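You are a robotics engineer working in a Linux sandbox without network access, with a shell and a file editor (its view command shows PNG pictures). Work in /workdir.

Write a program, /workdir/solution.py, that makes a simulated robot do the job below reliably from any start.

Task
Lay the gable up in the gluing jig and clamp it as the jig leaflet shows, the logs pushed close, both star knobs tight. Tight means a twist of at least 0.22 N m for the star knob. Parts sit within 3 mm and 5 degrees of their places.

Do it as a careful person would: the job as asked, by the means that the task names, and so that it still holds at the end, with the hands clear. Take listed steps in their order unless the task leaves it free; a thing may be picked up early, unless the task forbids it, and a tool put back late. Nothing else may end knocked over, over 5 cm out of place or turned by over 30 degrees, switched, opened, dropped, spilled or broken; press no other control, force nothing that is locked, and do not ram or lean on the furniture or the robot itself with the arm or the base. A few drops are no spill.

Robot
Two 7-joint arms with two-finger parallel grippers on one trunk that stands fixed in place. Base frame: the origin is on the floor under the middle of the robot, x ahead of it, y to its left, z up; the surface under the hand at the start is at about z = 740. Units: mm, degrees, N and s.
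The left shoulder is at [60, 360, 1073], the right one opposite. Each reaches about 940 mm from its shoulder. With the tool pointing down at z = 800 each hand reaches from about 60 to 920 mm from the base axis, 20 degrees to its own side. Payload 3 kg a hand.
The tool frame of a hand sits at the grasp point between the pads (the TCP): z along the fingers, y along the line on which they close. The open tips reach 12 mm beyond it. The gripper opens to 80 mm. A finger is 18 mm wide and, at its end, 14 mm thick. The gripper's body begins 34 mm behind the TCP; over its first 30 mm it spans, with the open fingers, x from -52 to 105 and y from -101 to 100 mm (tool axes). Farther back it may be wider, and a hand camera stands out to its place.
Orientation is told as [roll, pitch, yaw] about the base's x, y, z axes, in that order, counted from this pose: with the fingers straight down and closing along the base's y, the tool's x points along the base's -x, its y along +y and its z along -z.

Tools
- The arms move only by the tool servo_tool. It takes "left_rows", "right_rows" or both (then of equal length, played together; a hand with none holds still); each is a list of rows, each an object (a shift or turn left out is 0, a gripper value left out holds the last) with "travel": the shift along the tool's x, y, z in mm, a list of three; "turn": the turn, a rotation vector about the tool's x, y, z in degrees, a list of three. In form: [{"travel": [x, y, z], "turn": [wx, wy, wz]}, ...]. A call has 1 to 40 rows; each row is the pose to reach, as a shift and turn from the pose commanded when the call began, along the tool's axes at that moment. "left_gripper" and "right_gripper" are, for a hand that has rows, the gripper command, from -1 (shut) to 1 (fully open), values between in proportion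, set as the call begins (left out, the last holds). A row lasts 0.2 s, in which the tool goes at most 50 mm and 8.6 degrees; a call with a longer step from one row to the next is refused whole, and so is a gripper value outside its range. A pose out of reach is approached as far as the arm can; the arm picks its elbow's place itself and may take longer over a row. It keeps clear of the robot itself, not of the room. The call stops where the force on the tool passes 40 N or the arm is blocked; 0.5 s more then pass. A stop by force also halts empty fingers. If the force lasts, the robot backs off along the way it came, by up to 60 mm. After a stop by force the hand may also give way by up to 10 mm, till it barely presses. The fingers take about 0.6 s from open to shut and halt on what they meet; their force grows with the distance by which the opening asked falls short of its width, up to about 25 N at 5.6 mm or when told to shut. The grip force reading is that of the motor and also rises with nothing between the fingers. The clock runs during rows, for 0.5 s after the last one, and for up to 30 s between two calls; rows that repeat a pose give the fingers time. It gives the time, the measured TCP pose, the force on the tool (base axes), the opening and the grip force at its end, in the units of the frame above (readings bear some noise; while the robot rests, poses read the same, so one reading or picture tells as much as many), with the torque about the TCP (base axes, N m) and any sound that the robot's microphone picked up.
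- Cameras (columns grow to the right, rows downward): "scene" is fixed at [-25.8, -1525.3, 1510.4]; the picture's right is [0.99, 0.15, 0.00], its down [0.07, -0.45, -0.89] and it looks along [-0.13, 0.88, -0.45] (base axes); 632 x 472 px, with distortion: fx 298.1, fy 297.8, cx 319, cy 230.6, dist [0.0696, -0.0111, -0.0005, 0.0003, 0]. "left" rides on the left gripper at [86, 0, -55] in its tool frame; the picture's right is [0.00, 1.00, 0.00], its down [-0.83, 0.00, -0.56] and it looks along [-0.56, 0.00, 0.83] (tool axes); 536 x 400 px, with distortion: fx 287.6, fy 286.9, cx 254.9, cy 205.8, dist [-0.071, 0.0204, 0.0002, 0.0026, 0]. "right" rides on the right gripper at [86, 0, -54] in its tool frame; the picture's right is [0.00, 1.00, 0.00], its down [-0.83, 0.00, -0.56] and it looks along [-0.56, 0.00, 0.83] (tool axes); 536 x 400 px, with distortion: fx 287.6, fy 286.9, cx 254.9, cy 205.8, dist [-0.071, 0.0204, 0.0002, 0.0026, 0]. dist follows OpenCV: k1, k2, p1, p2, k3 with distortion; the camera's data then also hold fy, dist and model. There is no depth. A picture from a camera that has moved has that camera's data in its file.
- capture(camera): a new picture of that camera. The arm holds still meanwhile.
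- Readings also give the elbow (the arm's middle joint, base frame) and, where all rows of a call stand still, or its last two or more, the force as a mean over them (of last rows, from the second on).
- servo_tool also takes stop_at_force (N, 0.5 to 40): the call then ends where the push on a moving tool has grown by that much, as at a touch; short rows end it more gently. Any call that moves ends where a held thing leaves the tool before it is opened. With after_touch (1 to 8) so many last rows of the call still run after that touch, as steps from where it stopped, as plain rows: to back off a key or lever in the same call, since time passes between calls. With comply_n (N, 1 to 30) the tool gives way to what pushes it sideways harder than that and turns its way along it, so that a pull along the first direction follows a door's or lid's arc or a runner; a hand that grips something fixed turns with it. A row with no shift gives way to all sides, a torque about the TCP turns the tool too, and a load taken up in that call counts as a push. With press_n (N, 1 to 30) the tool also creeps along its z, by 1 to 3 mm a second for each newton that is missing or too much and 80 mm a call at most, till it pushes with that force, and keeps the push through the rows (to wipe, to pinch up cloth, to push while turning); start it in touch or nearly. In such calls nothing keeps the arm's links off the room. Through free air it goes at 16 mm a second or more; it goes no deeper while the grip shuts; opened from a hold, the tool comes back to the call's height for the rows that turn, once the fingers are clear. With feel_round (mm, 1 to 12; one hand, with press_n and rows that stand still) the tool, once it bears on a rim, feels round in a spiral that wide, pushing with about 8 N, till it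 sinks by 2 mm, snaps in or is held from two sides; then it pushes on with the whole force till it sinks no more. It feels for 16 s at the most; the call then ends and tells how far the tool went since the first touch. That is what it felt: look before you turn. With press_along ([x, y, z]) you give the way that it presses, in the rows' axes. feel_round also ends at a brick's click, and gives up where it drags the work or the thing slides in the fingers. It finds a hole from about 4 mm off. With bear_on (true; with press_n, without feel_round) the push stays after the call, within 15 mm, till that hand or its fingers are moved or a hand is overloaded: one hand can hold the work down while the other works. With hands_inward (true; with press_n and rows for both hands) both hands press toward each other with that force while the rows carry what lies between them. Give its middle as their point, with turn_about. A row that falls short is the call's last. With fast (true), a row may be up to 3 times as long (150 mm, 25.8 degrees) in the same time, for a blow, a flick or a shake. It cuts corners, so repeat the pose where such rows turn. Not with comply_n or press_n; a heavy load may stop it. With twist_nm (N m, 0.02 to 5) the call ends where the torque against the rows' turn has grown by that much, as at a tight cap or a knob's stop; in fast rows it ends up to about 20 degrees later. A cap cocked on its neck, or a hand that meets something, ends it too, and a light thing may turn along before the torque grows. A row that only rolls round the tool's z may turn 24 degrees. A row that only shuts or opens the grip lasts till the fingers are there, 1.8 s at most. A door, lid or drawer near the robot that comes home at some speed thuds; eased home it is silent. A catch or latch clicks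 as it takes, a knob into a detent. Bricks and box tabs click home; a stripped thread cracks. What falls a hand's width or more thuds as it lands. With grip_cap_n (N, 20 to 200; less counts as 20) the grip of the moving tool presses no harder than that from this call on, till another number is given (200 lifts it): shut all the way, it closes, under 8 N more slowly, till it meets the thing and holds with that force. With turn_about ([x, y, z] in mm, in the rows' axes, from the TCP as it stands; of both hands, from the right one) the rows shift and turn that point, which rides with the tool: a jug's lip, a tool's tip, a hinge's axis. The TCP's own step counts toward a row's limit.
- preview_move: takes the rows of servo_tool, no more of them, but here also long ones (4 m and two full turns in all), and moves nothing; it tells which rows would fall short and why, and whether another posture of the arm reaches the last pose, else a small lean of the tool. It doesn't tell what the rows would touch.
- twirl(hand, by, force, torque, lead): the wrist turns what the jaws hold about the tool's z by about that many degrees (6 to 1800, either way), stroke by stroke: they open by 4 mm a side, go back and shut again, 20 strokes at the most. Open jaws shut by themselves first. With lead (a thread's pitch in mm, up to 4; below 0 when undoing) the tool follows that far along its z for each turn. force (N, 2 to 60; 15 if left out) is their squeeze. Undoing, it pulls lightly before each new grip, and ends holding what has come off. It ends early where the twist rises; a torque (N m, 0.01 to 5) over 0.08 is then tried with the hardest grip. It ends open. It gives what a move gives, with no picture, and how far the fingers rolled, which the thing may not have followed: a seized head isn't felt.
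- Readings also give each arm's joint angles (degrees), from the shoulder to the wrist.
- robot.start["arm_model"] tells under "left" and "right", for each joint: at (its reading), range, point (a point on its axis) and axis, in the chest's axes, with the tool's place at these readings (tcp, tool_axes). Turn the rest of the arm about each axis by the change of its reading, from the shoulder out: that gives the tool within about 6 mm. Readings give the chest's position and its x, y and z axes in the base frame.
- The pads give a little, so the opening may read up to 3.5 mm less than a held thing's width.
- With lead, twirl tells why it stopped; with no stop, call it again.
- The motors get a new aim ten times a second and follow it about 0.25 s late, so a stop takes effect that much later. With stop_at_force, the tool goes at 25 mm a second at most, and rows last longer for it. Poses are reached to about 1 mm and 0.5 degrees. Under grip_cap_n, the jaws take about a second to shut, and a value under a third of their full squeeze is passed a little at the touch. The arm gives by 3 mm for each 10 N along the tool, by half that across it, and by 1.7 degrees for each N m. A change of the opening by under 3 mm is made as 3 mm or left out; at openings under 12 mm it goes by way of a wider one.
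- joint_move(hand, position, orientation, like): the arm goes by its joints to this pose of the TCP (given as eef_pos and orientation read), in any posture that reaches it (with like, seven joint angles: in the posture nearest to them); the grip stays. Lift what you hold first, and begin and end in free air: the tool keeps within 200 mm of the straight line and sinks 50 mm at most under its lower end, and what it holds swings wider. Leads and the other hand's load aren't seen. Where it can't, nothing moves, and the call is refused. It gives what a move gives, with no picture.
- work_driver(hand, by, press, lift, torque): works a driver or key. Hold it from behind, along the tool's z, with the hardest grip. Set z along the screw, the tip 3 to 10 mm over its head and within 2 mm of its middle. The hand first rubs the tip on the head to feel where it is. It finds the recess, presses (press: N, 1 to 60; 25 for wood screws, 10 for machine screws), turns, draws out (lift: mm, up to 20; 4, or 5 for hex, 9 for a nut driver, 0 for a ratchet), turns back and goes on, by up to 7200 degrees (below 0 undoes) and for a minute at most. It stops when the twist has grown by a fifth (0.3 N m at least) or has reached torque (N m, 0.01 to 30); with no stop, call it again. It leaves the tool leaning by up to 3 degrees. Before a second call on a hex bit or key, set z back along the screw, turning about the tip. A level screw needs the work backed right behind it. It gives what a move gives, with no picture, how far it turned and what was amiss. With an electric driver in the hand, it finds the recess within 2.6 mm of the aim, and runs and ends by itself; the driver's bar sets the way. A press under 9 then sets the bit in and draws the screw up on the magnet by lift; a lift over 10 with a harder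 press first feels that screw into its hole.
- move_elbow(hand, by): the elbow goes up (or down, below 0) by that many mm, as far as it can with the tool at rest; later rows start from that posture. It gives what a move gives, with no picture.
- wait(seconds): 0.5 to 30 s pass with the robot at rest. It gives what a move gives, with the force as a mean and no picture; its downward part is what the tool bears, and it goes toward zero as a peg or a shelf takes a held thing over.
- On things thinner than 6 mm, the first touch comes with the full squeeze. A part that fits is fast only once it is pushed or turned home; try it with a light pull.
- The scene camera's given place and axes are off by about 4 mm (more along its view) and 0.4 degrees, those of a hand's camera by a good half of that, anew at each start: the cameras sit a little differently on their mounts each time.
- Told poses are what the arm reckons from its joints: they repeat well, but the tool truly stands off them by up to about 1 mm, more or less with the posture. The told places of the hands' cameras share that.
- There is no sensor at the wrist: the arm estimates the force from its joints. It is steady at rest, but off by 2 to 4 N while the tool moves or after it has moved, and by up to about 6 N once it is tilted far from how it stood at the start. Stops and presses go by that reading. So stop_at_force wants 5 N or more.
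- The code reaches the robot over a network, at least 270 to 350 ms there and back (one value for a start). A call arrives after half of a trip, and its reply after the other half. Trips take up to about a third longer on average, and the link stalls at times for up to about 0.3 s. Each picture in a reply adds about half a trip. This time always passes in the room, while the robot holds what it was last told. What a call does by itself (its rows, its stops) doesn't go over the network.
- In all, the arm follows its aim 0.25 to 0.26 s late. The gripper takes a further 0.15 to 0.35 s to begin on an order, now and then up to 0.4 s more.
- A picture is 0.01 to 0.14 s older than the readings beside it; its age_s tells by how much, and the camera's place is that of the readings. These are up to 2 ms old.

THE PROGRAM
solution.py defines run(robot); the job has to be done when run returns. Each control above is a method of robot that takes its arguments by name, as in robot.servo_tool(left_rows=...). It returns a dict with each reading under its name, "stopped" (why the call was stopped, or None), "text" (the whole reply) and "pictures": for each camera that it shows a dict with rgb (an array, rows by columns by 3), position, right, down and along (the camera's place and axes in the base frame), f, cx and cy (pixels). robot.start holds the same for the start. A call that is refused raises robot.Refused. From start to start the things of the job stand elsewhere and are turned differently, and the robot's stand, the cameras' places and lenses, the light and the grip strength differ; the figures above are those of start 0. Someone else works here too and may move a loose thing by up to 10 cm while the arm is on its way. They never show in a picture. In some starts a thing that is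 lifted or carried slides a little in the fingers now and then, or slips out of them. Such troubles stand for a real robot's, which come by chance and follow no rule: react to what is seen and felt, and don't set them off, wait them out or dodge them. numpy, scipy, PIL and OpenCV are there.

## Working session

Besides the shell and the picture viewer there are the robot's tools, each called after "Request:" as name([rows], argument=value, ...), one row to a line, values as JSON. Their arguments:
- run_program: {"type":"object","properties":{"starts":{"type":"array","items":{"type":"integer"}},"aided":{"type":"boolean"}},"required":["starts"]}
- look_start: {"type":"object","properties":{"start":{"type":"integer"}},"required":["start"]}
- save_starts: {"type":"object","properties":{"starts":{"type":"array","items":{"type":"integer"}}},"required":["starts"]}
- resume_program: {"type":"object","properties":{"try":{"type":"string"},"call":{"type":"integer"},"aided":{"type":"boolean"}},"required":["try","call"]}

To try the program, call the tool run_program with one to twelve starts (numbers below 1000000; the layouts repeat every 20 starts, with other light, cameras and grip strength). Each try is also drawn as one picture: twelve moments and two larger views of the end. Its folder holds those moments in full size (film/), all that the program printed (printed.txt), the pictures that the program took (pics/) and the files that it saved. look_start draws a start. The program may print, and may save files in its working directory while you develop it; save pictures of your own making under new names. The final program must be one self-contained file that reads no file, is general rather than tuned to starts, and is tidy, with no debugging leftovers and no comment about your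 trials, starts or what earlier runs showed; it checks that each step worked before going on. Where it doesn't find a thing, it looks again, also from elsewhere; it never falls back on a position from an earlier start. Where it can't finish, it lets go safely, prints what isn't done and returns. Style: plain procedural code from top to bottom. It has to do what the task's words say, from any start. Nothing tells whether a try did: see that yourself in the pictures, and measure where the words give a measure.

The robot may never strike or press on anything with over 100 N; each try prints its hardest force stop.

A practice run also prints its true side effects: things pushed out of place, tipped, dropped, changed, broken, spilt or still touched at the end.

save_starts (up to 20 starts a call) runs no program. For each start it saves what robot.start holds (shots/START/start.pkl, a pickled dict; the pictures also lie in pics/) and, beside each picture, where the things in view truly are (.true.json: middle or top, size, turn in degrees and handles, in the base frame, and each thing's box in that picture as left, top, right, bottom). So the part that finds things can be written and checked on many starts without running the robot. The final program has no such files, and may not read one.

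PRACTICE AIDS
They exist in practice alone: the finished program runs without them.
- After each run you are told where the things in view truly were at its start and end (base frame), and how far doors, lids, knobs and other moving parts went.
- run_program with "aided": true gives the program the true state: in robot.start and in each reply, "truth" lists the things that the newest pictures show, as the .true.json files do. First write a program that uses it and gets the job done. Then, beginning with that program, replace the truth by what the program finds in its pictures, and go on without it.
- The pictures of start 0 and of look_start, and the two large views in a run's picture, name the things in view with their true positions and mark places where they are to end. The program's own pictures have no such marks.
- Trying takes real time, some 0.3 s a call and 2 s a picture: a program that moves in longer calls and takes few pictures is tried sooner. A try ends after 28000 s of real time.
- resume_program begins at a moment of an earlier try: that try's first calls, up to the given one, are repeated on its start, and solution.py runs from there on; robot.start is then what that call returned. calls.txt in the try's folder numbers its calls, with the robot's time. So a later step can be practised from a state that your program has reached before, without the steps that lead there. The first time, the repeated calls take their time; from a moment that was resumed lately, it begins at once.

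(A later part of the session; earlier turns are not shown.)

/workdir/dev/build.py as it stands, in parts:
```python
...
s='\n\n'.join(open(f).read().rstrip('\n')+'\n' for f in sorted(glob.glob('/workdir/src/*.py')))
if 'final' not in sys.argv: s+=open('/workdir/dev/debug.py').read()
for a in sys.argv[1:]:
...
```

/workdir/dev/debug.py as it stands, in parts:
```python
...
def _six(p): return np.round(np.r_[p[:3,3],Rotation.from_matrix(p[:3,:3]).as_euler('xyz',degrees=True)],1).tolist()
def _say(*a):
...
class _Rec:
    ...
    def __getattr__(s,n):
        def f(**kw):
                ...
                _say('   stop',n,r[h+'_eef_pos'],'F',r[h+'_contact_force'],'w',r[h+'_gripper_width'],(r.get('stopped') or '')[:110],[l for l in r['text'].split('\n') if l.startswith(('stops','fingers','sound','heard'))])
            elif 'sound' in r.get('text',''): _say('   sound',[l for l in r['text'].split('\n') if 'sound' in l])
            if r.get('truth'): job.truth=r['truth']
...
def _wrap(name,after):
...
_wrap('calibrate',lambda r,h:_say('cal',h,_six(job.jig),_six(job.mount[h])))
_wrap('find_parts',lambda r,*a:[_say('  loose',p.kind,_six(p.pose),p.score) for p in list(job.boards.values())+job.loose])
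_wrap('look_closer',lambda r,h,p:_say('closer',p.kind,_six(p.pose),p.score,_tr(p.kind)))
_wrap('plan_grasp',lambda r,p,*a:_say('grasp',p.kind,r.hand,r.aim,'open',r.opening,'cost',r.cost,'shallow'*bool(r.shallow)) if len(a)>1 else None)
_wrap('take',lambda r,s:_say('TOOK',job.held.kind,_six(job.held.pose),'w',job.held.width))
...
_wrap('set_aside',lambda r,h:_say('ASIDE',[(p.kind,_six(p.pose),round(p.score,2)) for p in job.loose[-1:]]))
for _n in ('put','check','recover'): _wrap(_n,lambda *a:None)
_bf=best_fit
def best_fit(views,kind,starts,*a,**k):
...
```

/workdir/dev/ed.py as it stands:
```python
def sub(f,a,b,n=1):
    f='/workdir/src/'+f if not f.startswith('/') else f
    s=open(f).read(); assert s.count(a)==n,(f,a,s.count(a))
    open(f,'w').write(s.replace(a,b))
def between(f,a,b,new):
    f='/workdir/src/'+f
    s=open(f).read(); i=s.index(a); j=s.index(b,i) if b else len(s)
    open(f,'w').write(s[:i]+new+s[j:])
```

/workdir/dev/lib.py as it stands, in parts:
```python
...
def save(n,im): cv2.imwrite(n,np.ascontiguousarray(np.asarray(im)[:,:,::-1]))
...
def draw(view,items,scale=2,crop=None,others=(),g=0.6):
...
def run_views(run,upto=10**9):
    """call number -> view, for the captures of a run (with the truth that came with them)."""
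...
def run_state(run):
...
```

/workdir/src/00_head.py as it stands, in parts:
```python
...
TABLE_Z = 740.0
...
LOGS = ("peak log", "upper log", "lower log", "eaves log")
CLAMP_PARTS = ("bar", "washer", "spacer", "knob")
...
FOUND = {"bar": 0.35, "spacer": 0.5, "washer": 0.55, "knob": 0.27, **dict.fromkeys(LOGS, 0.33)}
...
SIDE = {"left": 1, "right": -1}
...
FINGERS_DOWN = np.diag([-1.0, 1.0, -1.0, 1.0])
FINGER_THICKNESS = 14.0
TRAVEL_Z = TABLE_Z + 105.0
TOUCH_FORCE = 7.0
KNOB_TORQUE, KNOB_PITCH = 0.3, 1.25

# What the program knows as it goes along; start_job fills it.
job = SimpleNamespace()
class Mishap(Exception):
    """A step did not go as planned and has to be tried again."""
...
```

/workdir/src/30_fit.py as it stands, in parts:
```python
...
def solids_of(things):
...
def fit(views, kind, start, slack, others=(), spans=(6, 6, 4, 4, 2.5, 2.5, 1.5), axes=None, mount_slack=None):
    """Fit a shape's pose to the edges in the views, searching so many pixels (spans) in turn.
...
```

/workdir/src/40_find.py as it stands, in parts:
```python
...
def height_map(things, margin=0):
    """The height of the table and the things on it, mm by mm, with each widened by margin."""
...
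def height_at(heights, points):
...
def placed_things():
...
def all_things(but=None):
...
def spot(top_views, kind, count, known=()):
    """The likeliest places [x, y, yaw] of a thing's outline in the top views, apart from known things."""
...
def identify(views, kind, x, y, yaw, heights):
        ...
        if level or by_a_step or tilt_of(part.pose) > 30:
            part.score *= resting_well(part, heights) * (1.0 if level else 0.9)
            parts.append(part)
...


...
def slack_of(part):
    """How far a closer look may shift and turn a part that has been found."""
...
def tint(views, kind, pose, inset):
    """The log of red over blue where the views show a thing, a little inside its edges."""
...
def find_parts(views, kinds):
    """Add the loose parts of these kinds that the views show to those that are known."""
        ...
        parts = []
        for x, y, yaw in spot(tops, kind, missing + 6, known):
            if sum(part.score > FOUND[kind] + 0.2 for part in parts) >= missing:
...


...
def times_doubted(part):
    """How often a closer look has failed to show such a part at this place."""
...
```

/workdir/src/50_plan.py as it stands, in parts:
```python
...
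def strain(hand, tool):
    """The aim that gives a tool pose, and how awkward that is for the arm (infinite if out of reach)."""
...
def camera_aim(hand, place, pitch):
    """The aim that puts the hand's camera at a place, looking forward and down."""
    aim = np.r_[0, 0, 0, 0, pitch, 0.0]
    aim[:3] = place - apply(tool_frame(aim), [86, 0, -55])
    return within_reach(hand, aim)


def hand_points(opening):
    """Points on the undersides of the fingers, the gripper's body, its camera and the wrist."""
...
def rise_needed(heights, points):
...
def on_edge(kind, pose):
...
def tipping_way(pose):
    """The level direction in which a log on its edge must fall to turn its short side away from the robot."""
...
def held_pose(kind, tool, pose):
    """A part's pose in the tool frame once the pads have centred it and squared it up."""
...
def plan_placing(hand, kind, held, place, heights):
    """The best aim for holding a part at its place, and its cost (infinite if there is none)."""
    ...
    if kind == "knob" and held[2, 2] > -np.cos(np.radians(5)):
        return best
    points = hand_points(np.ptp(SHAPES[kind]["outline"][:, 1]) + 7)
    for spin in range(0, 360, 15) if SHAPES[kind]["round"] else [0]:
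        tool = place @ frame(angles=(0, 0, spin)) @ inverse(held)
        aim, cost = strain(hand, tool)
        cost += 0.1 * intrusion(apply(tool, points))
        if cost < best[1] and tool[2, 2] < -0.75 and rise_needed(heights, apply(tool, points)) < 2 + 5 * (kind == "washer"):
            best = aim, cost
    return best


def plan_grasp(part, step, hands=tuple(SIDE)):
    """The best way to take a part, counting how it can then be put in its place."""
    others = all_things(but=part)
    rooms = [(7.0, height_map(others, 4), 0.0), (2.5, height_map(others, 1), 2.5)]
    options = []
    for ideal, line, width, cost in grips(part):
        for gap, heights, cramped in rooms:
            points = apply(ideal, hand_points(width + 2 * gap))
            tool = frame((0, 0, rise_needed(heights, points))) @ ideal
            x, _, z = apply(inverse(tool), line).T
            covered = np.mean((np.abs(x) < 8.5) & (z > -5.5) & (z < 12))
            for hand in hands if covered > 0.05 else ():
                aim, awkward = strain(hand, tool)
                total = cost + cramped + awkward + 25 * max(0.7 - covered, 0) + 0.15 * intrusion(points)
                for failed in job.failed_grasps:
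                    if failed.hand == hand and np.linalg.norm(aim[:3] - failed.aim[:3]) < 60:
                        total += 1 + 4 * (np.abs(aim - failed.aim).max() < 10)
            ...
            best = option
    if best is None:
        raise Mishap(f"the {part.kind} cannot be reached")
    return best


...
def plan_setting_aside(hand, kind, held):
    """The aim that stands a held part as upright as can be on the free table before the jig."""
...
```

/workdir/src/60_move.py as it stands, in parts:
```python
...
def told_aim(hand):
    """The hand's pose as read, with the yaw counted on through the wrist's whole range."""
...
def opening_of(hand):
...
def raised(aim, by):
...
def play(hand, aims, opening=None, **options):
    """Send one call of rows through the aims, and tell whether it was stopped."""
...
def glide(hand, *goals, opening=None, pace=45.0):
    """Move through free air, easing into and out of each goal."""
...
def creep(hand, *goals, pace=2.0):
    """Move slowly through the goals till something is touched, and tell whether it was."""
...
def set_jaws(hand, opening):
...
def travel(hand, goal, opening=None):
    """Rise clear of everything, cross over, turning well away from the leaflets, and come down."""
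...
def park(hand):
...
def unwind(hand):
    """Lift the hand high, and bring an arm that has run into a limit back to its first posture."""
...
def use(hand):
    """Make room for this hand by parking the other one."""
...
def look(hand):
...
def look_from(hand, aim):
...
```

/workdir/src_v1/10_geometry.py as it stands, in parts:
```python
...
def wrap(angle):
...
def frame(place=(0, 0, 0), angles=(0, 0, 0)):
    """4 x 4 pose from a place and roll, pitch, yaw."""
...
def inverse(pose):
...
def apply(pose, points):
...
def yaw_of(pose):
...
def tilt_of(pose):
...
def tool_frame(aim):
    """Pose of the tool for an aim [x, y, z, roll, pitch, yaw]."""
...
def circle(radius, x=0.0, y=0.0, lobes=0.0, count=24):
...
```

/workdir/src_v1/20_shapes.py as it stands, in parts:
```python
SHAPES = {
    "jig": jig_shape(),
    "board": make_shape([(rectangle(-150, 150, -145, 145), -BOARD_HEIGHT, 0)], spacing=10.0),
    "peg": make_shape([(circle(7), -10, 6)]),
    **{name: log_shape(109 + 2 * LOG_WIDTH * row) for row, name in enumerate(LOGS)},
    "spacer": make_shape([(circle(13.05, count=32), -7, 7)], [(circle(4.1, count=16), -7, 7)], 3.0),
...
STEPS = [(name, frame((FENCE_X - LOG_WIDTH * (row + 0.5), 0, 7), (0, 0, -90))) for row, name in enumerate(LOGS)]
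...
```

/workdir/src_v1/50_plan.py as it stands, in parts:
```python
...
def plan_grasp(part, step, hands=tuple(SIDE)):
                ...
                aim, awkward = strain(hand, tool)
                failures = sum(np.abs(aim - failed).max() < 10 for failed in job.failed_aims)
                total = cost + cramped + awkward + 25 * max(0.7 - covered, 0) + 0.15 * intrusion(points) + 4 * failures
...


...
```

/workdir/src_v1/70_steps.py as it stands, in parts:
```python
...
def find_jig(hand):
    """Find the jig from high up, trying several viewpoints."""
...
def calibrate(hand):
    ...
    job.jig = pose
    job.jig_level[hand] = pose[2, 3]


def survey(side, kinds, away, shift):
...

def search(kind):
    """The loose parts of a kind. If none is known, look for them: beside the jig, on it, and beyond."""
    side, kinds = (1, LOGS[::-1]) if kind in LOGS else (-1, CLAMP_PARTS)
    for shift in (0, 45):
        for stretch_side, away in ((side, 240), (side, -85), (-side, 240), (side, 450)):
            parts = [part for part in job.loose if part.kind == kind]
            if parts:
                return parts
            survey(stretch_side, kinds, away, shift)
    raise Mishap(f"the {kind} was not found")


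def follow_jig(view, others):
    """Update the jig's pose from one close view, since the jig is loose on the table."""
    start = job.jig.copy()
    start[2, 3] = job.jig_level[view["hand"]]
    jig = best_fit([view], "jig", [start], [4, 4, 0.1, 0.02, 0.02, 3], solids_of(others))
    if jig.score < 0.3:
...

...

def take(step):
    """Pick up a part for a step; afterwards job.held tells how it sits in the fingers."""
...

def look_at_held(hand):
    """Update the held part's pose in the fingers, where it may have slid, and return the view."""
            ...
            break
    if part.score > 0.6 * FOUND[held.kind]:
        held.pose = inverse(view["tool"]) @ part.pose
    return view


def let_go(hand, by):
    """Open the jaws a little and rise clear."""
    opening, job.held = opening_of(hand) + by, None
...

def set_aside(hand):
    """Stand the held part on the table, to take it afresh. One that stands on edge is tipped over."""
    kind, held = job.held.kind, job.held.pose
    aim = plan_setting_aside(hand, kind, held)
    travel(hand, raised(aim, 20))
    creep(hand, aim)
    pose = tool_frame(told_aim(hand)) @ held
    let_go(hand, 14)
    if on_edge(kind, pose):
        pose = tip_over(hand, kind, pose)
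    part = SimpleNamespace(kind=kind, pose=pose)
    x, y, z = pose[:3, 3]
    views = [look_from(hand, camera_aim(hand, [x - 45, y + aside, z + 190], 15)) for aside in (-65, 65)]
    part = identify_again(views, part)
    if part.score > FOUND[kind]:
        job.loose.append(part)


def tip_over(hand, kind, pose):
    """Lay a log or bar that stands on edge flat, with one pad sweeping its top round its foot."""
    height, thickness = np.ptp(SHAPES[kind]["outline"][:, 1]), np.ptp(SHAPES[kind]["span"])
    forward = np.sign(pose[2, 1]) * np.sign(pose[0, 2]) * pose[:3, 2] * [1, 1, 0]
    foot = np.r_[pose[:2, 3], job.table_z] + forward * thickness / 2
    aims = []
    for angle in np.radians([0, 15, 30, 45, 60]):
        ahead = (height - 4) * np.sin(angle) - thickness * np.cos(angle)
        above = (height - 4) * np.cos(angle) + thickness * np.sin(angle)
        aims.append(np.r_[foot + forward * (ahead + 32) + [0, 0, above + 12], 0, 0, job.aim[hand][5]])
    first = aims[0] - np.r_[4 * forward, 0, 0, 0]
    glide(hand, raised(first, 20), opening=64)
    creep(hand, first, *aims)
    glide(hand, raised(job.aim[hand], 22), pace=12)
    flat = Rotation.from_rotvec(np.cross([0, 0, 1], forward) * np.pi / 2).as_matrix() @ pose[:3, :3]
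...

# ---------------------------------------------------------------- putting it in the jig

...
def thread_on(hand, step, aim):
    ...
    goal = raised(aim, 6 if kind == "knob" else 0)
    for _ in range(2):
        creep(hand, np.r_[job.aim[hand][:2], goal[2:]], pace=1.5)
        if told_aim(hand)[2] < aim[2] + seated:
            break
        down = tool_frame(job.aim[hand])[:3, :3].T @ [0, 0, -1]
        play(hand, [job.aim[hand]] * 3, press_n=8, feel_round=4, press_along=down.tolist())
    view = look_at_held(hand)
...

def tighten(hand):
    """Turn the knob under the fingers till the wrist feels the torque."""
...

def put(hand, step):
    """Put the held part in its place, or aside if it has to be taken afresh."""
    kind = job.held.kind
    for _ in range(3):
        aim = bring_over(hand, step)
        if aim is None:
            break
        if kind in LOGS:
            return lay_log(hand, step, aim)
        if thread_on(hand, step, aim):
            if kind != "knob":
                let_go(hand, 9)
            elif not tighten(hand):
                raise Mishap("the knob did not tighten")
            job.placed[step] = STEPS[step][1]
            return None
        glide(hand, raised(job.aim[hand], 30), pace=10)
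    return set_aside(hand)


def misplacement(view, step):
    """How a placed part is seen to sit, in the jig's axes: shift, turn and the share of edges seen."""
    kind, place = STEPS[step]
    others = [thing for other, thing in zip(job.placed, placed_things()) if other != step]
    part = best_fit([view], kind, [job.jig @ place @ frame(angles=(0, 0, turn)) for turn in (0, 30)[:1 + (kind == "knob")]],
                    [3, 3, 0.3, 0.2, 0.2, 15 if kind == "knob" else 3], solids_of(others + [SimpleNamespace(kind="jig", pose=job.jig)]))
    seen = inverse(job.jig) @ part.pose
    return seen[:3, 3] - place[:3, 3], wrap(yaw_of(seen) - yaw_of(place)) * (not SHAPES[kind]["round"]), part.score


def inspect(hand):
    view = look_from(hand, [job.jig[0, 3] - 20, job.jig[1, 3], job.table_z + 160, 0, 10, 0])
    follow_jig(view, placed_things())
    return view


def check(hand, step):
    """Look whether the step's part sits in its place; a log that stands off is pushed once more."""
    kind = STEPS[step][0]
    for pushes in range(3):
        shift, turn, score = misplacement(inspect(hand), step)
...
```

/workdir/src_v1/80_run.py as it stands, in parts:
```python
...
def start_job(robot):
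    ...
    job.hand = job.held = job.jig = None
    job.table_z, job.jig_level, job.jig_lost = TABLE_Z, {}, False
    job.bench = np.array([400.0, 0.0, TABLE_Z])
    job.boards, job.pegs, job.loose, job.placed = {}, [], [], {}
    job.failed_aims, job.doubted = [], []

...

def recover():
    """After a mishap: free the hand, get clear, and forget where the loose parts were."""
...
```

View /workdir/pics/t1.png

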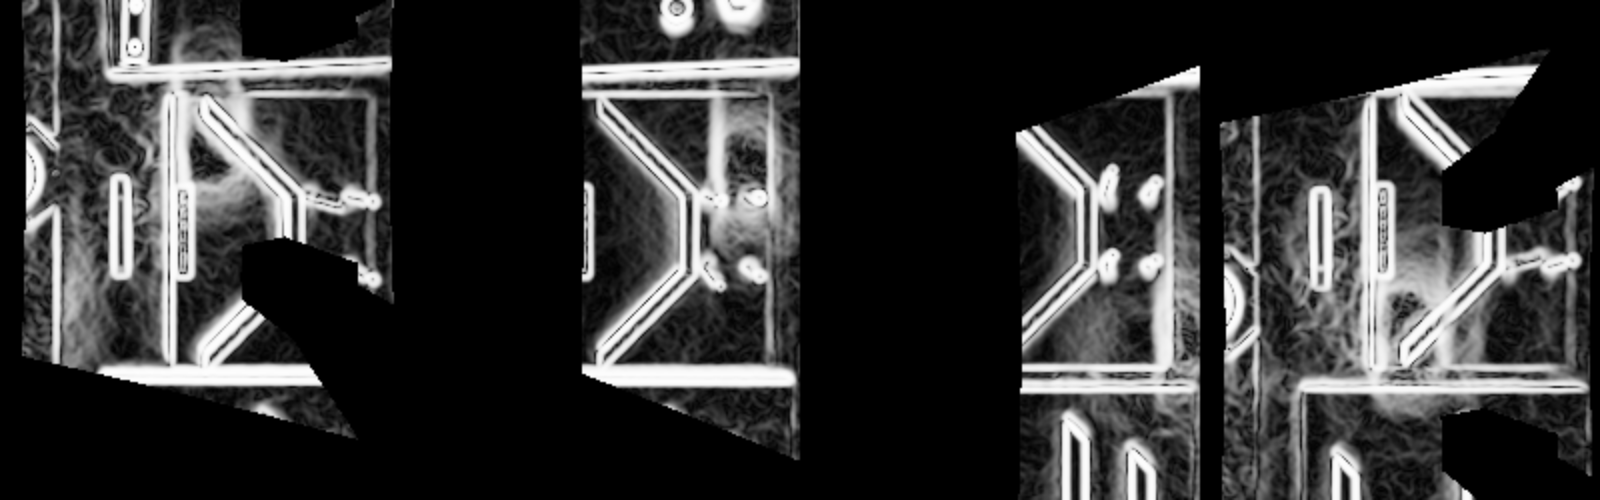

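```bash
cd /workdir && python - <<'E'
import sys; sys.path.insert(0,'dev')
from ed import *
sub('40_find.py','spot(tops, kind, missing + 6, known)','spot(tops, kind, missing + 9, known)')
sub('40_find.py','(1.0 if level else 0.9)','(1.0 if level else 0.9 if tilt_of(part.pose) < 55 else 0.85)')
sub('50_plan.py','''    """The best way to take a part, counting how it can then be put in its place."""''','''    """The best way to take a part, counting how it can then be put in its place; None if there is none."""''')
sub('50_plan.py','''    if best is None:
        raise Mishap(f"the {part.kind} cannot be reached")
    return best
''','''    return best


def plan_drag(part):
    """For a hemmed-in part: a hand, its aim on the part's top, and the shift that brings it into the open."""
    others = all_things(but=part)
    heights, surroundings = height_map(others, 0), height_map(others, 20)
    points = apply(part.pose, SHAPES[part.kind]["points"])
    foot, top = points[:, 2].min(), points[:, 2].max()

    def hindrance(shift):
        blocked = np.mean([height_at(heights, points + share * shift) > foot + 3 for share in (0.3, 0.6, 1)])
        off_the_table = part.pose[0, 3] + shift[0] < job.bench[0] - 30 and shift[0] < 0
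        return 5 * blocked + np.mean(height_at(surroundings, points + shift) > foot + 3) + off_the_table

    shift = min(np.c_[circle(30.0), np.zeros(24)], key=hindrance)
    options = []
    for hand in SIDE:
        for turn in range(0, 360, 30):
            tool = tool_frame(np.r_[part.pose[:2, 3] + 0.1 * shift[:2], top + 12, 0, 0, yaw_of(part.pose) + turn])
            aim, cost = strain(hand, tool)
            options.append((cost + rise_needed(heights, apply(tool, hand_points(0))) + (turn % 180 != 90), hand, aim))
    cost, hand, aim = min(options, key=lambda option: option[0])
    if cost == np.inf:
        raise Mishap(f"the {part.kind} is out of reach")
    return hand, aim, shift
''')
f='70_steps.py'
sub(f,'''    job.jig_level[hand] = pose[2, 3]
''','''    job.jig_level[hand] = pose[2, 3]
    job.jig_tint[hand] = tint(views, "jig", pose, [0.9, 0.9, 0])
''')
between(f,'def search(','def follow_jig','''def search(kind):
    """The loose parts of a kind. If none is known, look for them: on their board, on the jig, and beyond."""
    side, kin = (1, LOGS[::-1]) if kind in LOGS else (-1, CLAMP_PARTS)
    every_kind = LOGS[::-1] + CLAMP_PARTS
    for shift in (0, 45):
        for stretch_side, kinds, away in ((side, kin, 240), (side, every_kind, -85),
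                                          (-side, every_kind, 240), (side, kin, 450)):
            if not any(part.kind == kind for part in job.loose):
                survey(stretch_side, kinds, away, shift)
    parts = [part for part in job.loose if part.kind == kind]
    if not parts:
        job.doubted = []
        raise Mishap(f"the {kind} was not found")
    return parts


''')
between(f,'def take(step)','def look_at_held','''def drag_clear(part):
    """Draw a part that the fingers cannot get round into the open, under the shut fingertips."""
    hand, aim, shift = plan_drag(part)
    use(hand)
    travel(hand, raised(aim, 20), 0)
    creep(hand, raised(aim, -4))
    play(hand, np.linspace(job.aim[hand], job.aim[hand] + np.r_[shift, 0, 0, 0], 13)[1:], press_n=5)
    glide(hand, raised(job.aim[hand], 22), pace=12)


def hover_over(hand, part, step, grasp):
    """Take a last look at a part from just above its grasp, and return the corrected grasp.

    If the part seems gone but was doubted at this place before and found there again, the
    hand's shadow hides it; then the touch and the jaws' width have to tell."""
    travel(hand, backed_off(grasp, 48), grasp.opening + 16)
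    view = look(hand)
    seen = best_fit([view], part.kind, [part.pose], slack_of(part), solids_of(all_things(but=part)))
    if seen.score > 0.6 * FOUND[part.kind]:
        moved = np.linalg.norm(seen.pose[:3, 3] - part.pose[:3, 3]) > 2.5
        part.pose = seen.pose if moved else fit(part.views + [view], part.kind, part.pose, slack_of(part))
        grasp = plan_grasp(part, step, [hand]) or grasp
    elif not times_doubted(part):
        raise Mishap(f"the {part.kind} is no longer where it was")
    if np.abs(backed_off(grasp, 48) - job.aim[hand]).max() > 20:
        travel(hand, backed_off(grasp, 48))
    return grasp


def close_on(hand, part, grasp):
    """Lower the fingers round a part and shut them."""
    glide(hand, backed_off(grasp, 26), opening=grasp.opening, pace=15)
    if creep(hand, backed_off(grasp, -2.5 * grasp.shallow), pace=2.5):
        if job.aim[hand][2] > grasp.aim[2] + 2.5:
            raise Mishap(f"the fingers met something beside the {part.kind}")
        glide(hand, raised(job.aim[hand], 0.4))
    set_jaws(hand, 0)
    if not grasp.width - 4.5 < opening_of(hand) < grasp.width + 3:
        raise Mishap(f"the jaws did not close on the {part.kind}")


def take(step):
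    """Pick up a part for a step and return the hand; job.held then tells how it sits in the fingers."""
    kind = STEPS[step][0]
    parts = search(kind)
    plans = [(grasp, part) for part in parts if (grasp := plan_grasp(part, step))]
    if not plans:
        drag_clear(parts[0])
        raise Mishap(f"the {kind} had to be drawn clear first")
    grasp, part = min(plans, key=lambda plan: plan[0].cost - 5 * plan[1].score)
    hand = grasp.hand
    use(hand)
    try:
        if tilt_of(part.pose) > 2 or part.score < FOUND[kind] + 0.1:
            look_closer(hand, part)
            grasp = plan_grasp(part, step, [hand]) or grasp
        grasp = hover_over(hand, part, step, grasp)
        close_on(hand, part, grasp)
    except Mishap:
        job.doubted.append(part)
        job.failed_grasps.append(grasp)
        raise
    job.loose = [other for other in job.loose if other is not part]
    job.held = SimpleNamespace(kind=kind, width=opening_of(hand), pose=held_pose(kind, tool_frame(told_aim(hand)), part.pose))
    if kind == "washer" and tilt_of(part.pose) < 5:
        job.pegs.append(SimpleNamespace(kind="peg", pose=part.pose))
    grasp.aim = job.aim[hand]
    glide(hand, backed_off(grasp, 25), pace=10)
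    return hand


''')
between(f,'def set_aside','# ---------------------------------------------------------------- putting','''def set_aside(hand):
    """Stand the held part on the table, to take it afresh. One that stands on edge is tipped over."""
    kind, held = job.held.kind, job.held.pose
    aim = plan_setting_aside(hand, kind, held)
    travel(hand, raised(aim, 35))
    creep(hand, aim, pace=3)
    pose = tool_frame(told_aim(hand)) @ held
    let_go(hand, 14)
    if on_edge(kind, pose):
        tip_over(hand, kind, pose)
    x, y, z = pose[:3, 3]
    job.loose = []
    find_parts([look_from(hand, camera_aim(hand, [x - 45, y + aside, z + 200], 15)) for aside in (-55, 55)], [kind])


def tip_over(hand, kind, pose):
    """Lay a log or bar that stands on edge flat, with one pad sweeping its top round its foot."""
    height, thickness = np.ptp(SHAPES[kind]["outline"][:, 1]), np.ptp(SHAPES[kind]["span"])
    forward, opening = tipping_way(pose), 34
    foot = np.r_[pose[:2, 3], job.table_z] + forward * thickness / 2
    aims = []
    for angle in np.radians([0, 15, 30, 45, 60]):
        ahead = (height - 4) * np.sin(angle) - thickness * np.cos(angle)
        above = (height - 4) * np.cos(angle) + thickness * np.sin(angle)
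        aims.append(np.r_[foot + forward * (ahead + opening / 2) + [0, 0, above + 12], 0, 0, job.aim[hand][5]])
    first = aims[0] - np.r_[4 * forward, 0, 0, 0]
    glide(hand, raised(first, 20), opening=opening)
    creep(hand, first, *aims)
    glide(hand, raised(job.aim[hand], 22), pace=12)


''')
sub(f,'''    for _ in range(2):
        creep(hand, np.r_[job.aim[hand][:2], goal[2:]], pace=1.5)
''','''    for radius in (2.5, 2.5, 4):
        creep(hand, np.r_[job.aim[hand][:2], goal[2:]], pace=1.5)
''')
sub(f,'feel_round=4,','feel_round=radius,')
between(f,'def tighten','def put(','''def tighten(hand, step):
    """Turn the knob under the fingers till the wrist feels the torque."""
    job.held = None
    for _ in range(5):
        job.reply = job.robot.twirl(hand=hand, by=1440, torque=KNOB_TORQUE, lead=KNOB_PITCH)
        job.aim[hand] = told_aim(hand)
        if "torque asked" in (job.reply["stopped"] or ""):
            job.placed[step] = STEPS[step][1]
            break
    glide(hand, raised(job.aim[hand], 30), opening=56, pace=12)
    if step not in job.placed:
        raise Mishap("the knob did not tighten")


''')
between(f,'def put(',None,'''def put(hand, step):
    """Put the held part in its place, or aside if it has to be taken afresh."""
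    kind = job.held.kind
    for _ in range(3):
        aim = bring_over(hand, step)
        if aim is None:
            break
        if kind in LOGS:
            lay_log(hand, step, aim)
            return
        if thread_on(hand, step, aim):
            if kind == "knob":
                tighten(hand, step)
            else:
                let_go(hand, 9)
                job.placed[step] = STEPS[step][1]
            return
        glide(hand, raised(job.aim[hand], 30), pace=10)
    set_aside(hand)


# ---------------------------------------------------------------- checking

def inspect(hand):
    """A view of the jig and what is in it."""
    view = look_from(hand, [job.jig[0, 3] - 20, job.jig[1, 3], job.table_z + 160, 0, 10, 0])
    follow_jig(view, placed_things())
    return view


def misplacement(view, step):
    """How a placed part is seen to sit, in the jig's axes: shift, turn and the share of edges seen."""
    kind, place = STEPS[step]
    others = [thing for other, thing in zip(job.placed, placed_things()) if other != step]
    others.append(SimpleNamespace(kind="jig", pose=job.jig))
    if kind == "knob":
        starts = [job.jig @ place @ frame((0, 0, rise), (0, 0, turn)) for rise in (0, 6) for turn in (0, 20, 40)]
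        part = best_fit([view], kind, starts, [0.2, 0.2, 4, 0.2, 0.2, 15], solids_of(others))
    else:
        part = best_fit([view], kind, [job.jig @ place], [3, 3, 0.3, 0.2, 0.2, 3], solids_of(others))
    seen = inverse(job.jig) @ part.pose
    return seen[:3, 3] - place[:3, 3], wrap(yaw_of(seen) - yaw_of(place)) * (not SHAPES[kind]["round"]), part.score


def sits_well(view, step):
    kind = STEPS[step][0]
    shift, turn, score = misplacement(view, step)
    if kind == "knob":
        return score > 0.5 * FOUND[kind] and shift[2] < 3
    return score > 0.7 * FOUND[kind] and np.linalg.norm(shift) < 2.5 and abs(turn) < 3 and (kind not in LOGS or shift[0] > -1.2)


def push_again(hand, step):
    travel(hand, np.r_[job.jig[0, 3] - 100, job.jig[1, 3], TRAVEL_Z, 0, 0, -90 * SIDE[hand]], 0)
    push_home(hand, step)


def tighten_again(hand, step):
    aim, _ = plan_placing(hand, "knob", frame((0, 0, 12)) @ FINGERS_DOWN, job.jig @ STEPS[step][1], height_map([]))
    travel(hand, raised(aim, 30), 50)
    creep(hand, raised(aim, 3))
    del job.placed[step]
    tighten(hand, step)


def check(hand, step):
    """Look whether the step's part sits in its place; a log is pushed again, and a knob turned again."""
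    kind, last_log = STEPS[step][0], len(LOGS) - 1
    view = inspect(hand)
    for _ in range(2):
        if sits_well(view, step):
            break
        if kind in LOGS:
            push_again(hand, step)
        elif kind == "knob":
            tighten_again(hand, step)
        view = inspect(hand)
    if not sits_well(view, step) and kind != "knob":
        del job.placed[step]
        raise Mishap(f"the {kind} does not sit in its place")
    if kind in ("spacer", "bar", "washer") and not sits_well(view, last_log):
        push_again(hand, last_log)
''')
f='80_run.py'
sub(f,'job.table_z, job.jig_level, job.jig_lost = TABLE_Z, {}, False','job.table_z, job.jig_level, job.jig_tint, job.jig_lost = TABLE_Z, {}, {}, False')
sub(f,'job.failed_aims, job.doubted','job.failed_grasps, job.doubted')
between(f,'def recover',None,'''def recover(trouble):
    """After a mishap: free the hand, get clear, and forget where the loose parts were."""
    hand = job.hand
    if job.held:
        with suppress(Shortfall):
            glide(hand, raised(job.aim[hand], 25), pace=10)
    elif job.aim[hand][2] < TRAVEL_Z - 5:
        with suppress(Shortfall):
            let_go(hand, 8)
    if isinstance(trouble, Shortfall):
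        unwind(hand)
    if job.held:
        set_aside(hand)
    else:
        job.loose = []
    if job.jig_lost:
        find_jig(hand)
        job.jig_lost = False


def do_next_step():
    if len(job.jig_level) < len(SIDE):
        get_bearings()
    step = len(job.placed)
    hand = take(step)
    put(hand, step)
    if step in job.placed:
        check(hand, step)


def run(robot):
    start_job(robot)
    trouble, done, tries = None, 0, 0
    while done < len(STEPS) and tries < TRIES_PER_STEP:
        try:
            if trouble:
                recover(trouble)
            trouble = None
            do_next_step()
        except (Mishap, robot.Refused) as mishap:
            print(f"Setback: {mishap}")
            trouble = mishap
        done, tries = (done + 1, 0) if len(job.placed) > done else (done, tries + 1)
    with suppress(Mishap, robot.Refused):
        if trouble:
            recover(trouble)
    with suppress(Mishap, robot.Refused):
        if not job.held:
            park(job.hand)
    missing = [kind for kind, _ in STEPS[len(job.placed):]]
    print("Not done: " + ", ".join(missing) if missing else "The gable is laid up and clamped.")
''')
sub('00_head.py','KNOB_TORQUE, KNOB_PITCH = 0.3, 1.25\n','KNOB_TORQUE, KNOB_PITCH = 0.3, 1.25\nTRIES_PER_STEP = 9\n')
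d='/workdir/dev/debug.py'
sub(d,"if len(a)>1 else None)","if len(a)>1 and r else None)")
sub(d,"for _n in ('put','check','recover')","_wrap('plan_drag',lambda r,p:_say('DRAG',p.kind,*r))\n_wrap('unwind',lambda r,h:_say('UNWOUND',job.reply[h+'_joint angles']))\n_wrap('push_again',lambda r,h,s:_say('PUSHED AGAIN',s))\n_wrap('tighten_again',lambda r,h,s:_say('TIGHTENED AGAIN',s))\nfor _n in ('put','check','recover','do_next_step')")
sub(d,"            elif 'sound' in","            elif 'out of reach' in r.get('text',''): _say('   SHORT',[l for l in r['text'].split('\\n') if 'out of reach' in l])\n            elif 'sound' in")
sub(d,"lambda r,*a:[_say('  loose',p.kind,_six(p.pose),p.score) for p in list(job.boards.values())+job.loose])","lambda r,*a:_say('  loose',' | '.join('%s %s %.2f'%(p.kind.split()[0],np.round(_six(p.pose)).astype(int).tolist(),p.score) for p in job.loose).replace(', ',',')))")
E
sed -i 's/job.failed_aims/job.failed_grasps/' dev/lib.py dev/t_plan.py; python dev/build.py; cat dev/t_plan.py; python --version
```

```text
1437 lines
exec(open('/workdir/dev/lib.py').read())
import time
M=load('dev/mounts.pkl')
for (s,h),(m,J) in M.items():
    if len(sys.argv)>1 and h!=sys.argv[1]: continue
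    job.mount[h]=m; job.jig=J; job.table_z=J[2,3]-21; job.boards={}; job.pegs=[]; job.loose=[]; job.placed={} if h=='left' else {k:STEPS[k][1] for k in range(4)}
    job.bench=J[:3,3]-[150,0,21]; job.failed_grasps=[]
    vs=[V(f'runs/008_start{s}/{h}_sur{k}.pkl') for k in range(4)]
    find_board(vs,1); find_parts(vs,LOGS[::-1] if h=='left' else CLAMP_PARTS)
    for step in (range(4) if h=='left' else range(4,12)):
        t0=time.time(); kind=STEPS[step][0]
        g,p=min([(plan_grasp(p,step),p) for p in job.loose if p.kind==kind],key=lambda x:x[0].cost)
        held=held_pose(kind,g.tool,p.pose); a,c=plan_placing(g.hand,kind,held,set_down_pose(step),height_map(all_things(but=p),1))
        job.loose=[q for q in job.loose if q is not p]
        if g.cost>3.5 or tilt_of(p.pose)>2 or g.hand!=h: print(s,kind,'T%d'%tilt_of(p.pose),g.hand[0],np.round(g.aim).astype(int).tolist(),'o%d'%g.opening,'c%.1f'%g.cost,'S'*bool(g.shallow),'->',np.round(a).astype(int).tolist() if a is not None else ('aside',np.round(plan_setting_aside(g.hand,kind,held)).astype(int).tolist()),'%.1fs'%(time.time()-t0))
        job.placed[step]=STEPS[step][1]
Python 3.13.15
```

```bash
cd /workdir && export OMP_NUM_THREADS=1 OPENBLAS_NUM_THREADS=1
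cat > dev/t3.py <<'E'
exec(open('dev/lib.py').read())
import re
cases=[]
for s in (100,104,105,109,111):
    run=f'runs/009_start{s}'; run_state(run); L=open(run+'/trace.txt').read().split('\n'); want=[]
    for i,l in enumerate(L):
        m=re.search(r'TOOK (spacer|bar|washer|knob) (\[.*?\])',l)
        if m:
            nx=[x for x in L[i+1:i+6] if ' held ' in x]
            if nx: want.append((m[1],eval(m[2]),int(re.search(r'#(\d+)',nx[0])[1])))
    vs=run_views(run,max(w[2] for w in want))
    for k,p,n in want: cases.append((s,k,frame(p[:3],p[3:]),vs[n],dict(job.mount)))
pickle.dump(cases,open('dev/inhand.pkl','wb'))
ims=[]
for s,k,p,v,m in cases:
    job.mount=m
    if k=='spacer': ims.append(draw(v,[(k,v['tool']@p)],3,(380,380)))
save('pics/t3.png',np.vstack([np.hstack(ims[:4]),np.hstack(ims[4:8])]))
E
python dev/t3.py
```

```text
(no output)
```

View /workdir/pics/t3.png

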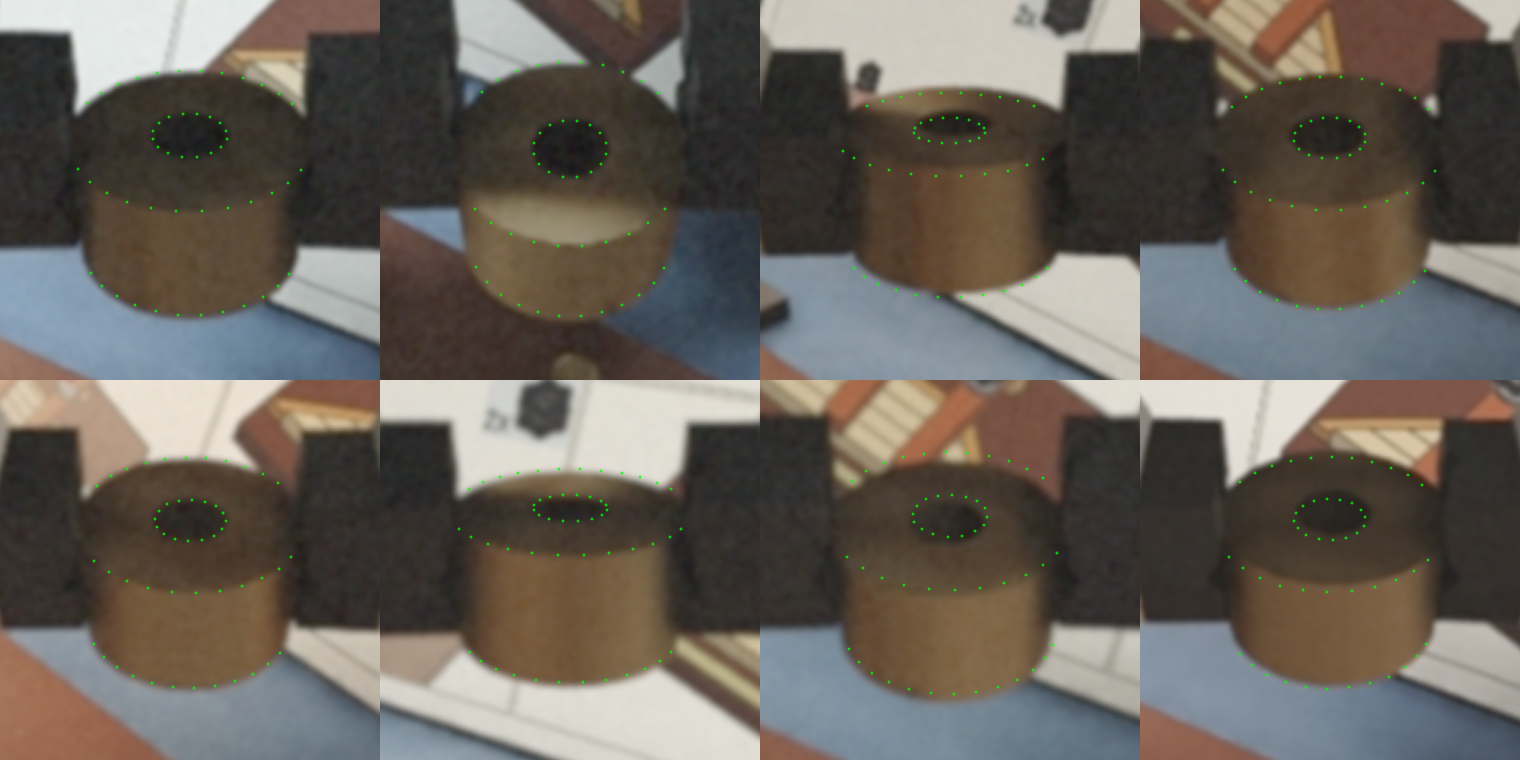

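```bash
cd /workdir && python - <<'E'
import sys; sys.path.insert(0,'dev')
from ed import *
sub('70_steps.py','''    if part.score > 0.6 * FOUND[held.kind]:
        held.pose = inverse(view["tool"]) @ part.pose
''','''    if part.score > 0.6 * FOUND[held.kind]:
        seen = inverse(view["tool"]) @ part.pose
        shift, sight = (seen - held.pose)[:3, 3], CAMERA_PLACE / np.linalg.norm(CAMERA_PLACE)
        if np.linalg.norm(shift) < 2.5:  # One view cannot tell so small a shift along its line of sight.
            seen[:3, 3] -= sight * (sight @ shift)
        held.pose = seen
''')
sub('00_head.py','FINGER_THICKNESS = 14.0\n','FINGER_THICKNESS = 14.0\nCAMERA_PLACE = np.array([86.0, 0.0, -55.0])\n')
sub('50_plan.py','apply(tool_frame(aim), [86, 0, -55])','apply(tool_frame(aim), CAMERA_PLACE)')
E
python dev/build.py; rm runs/009_start105/calls.pkl
```

```text
1442 lines
```

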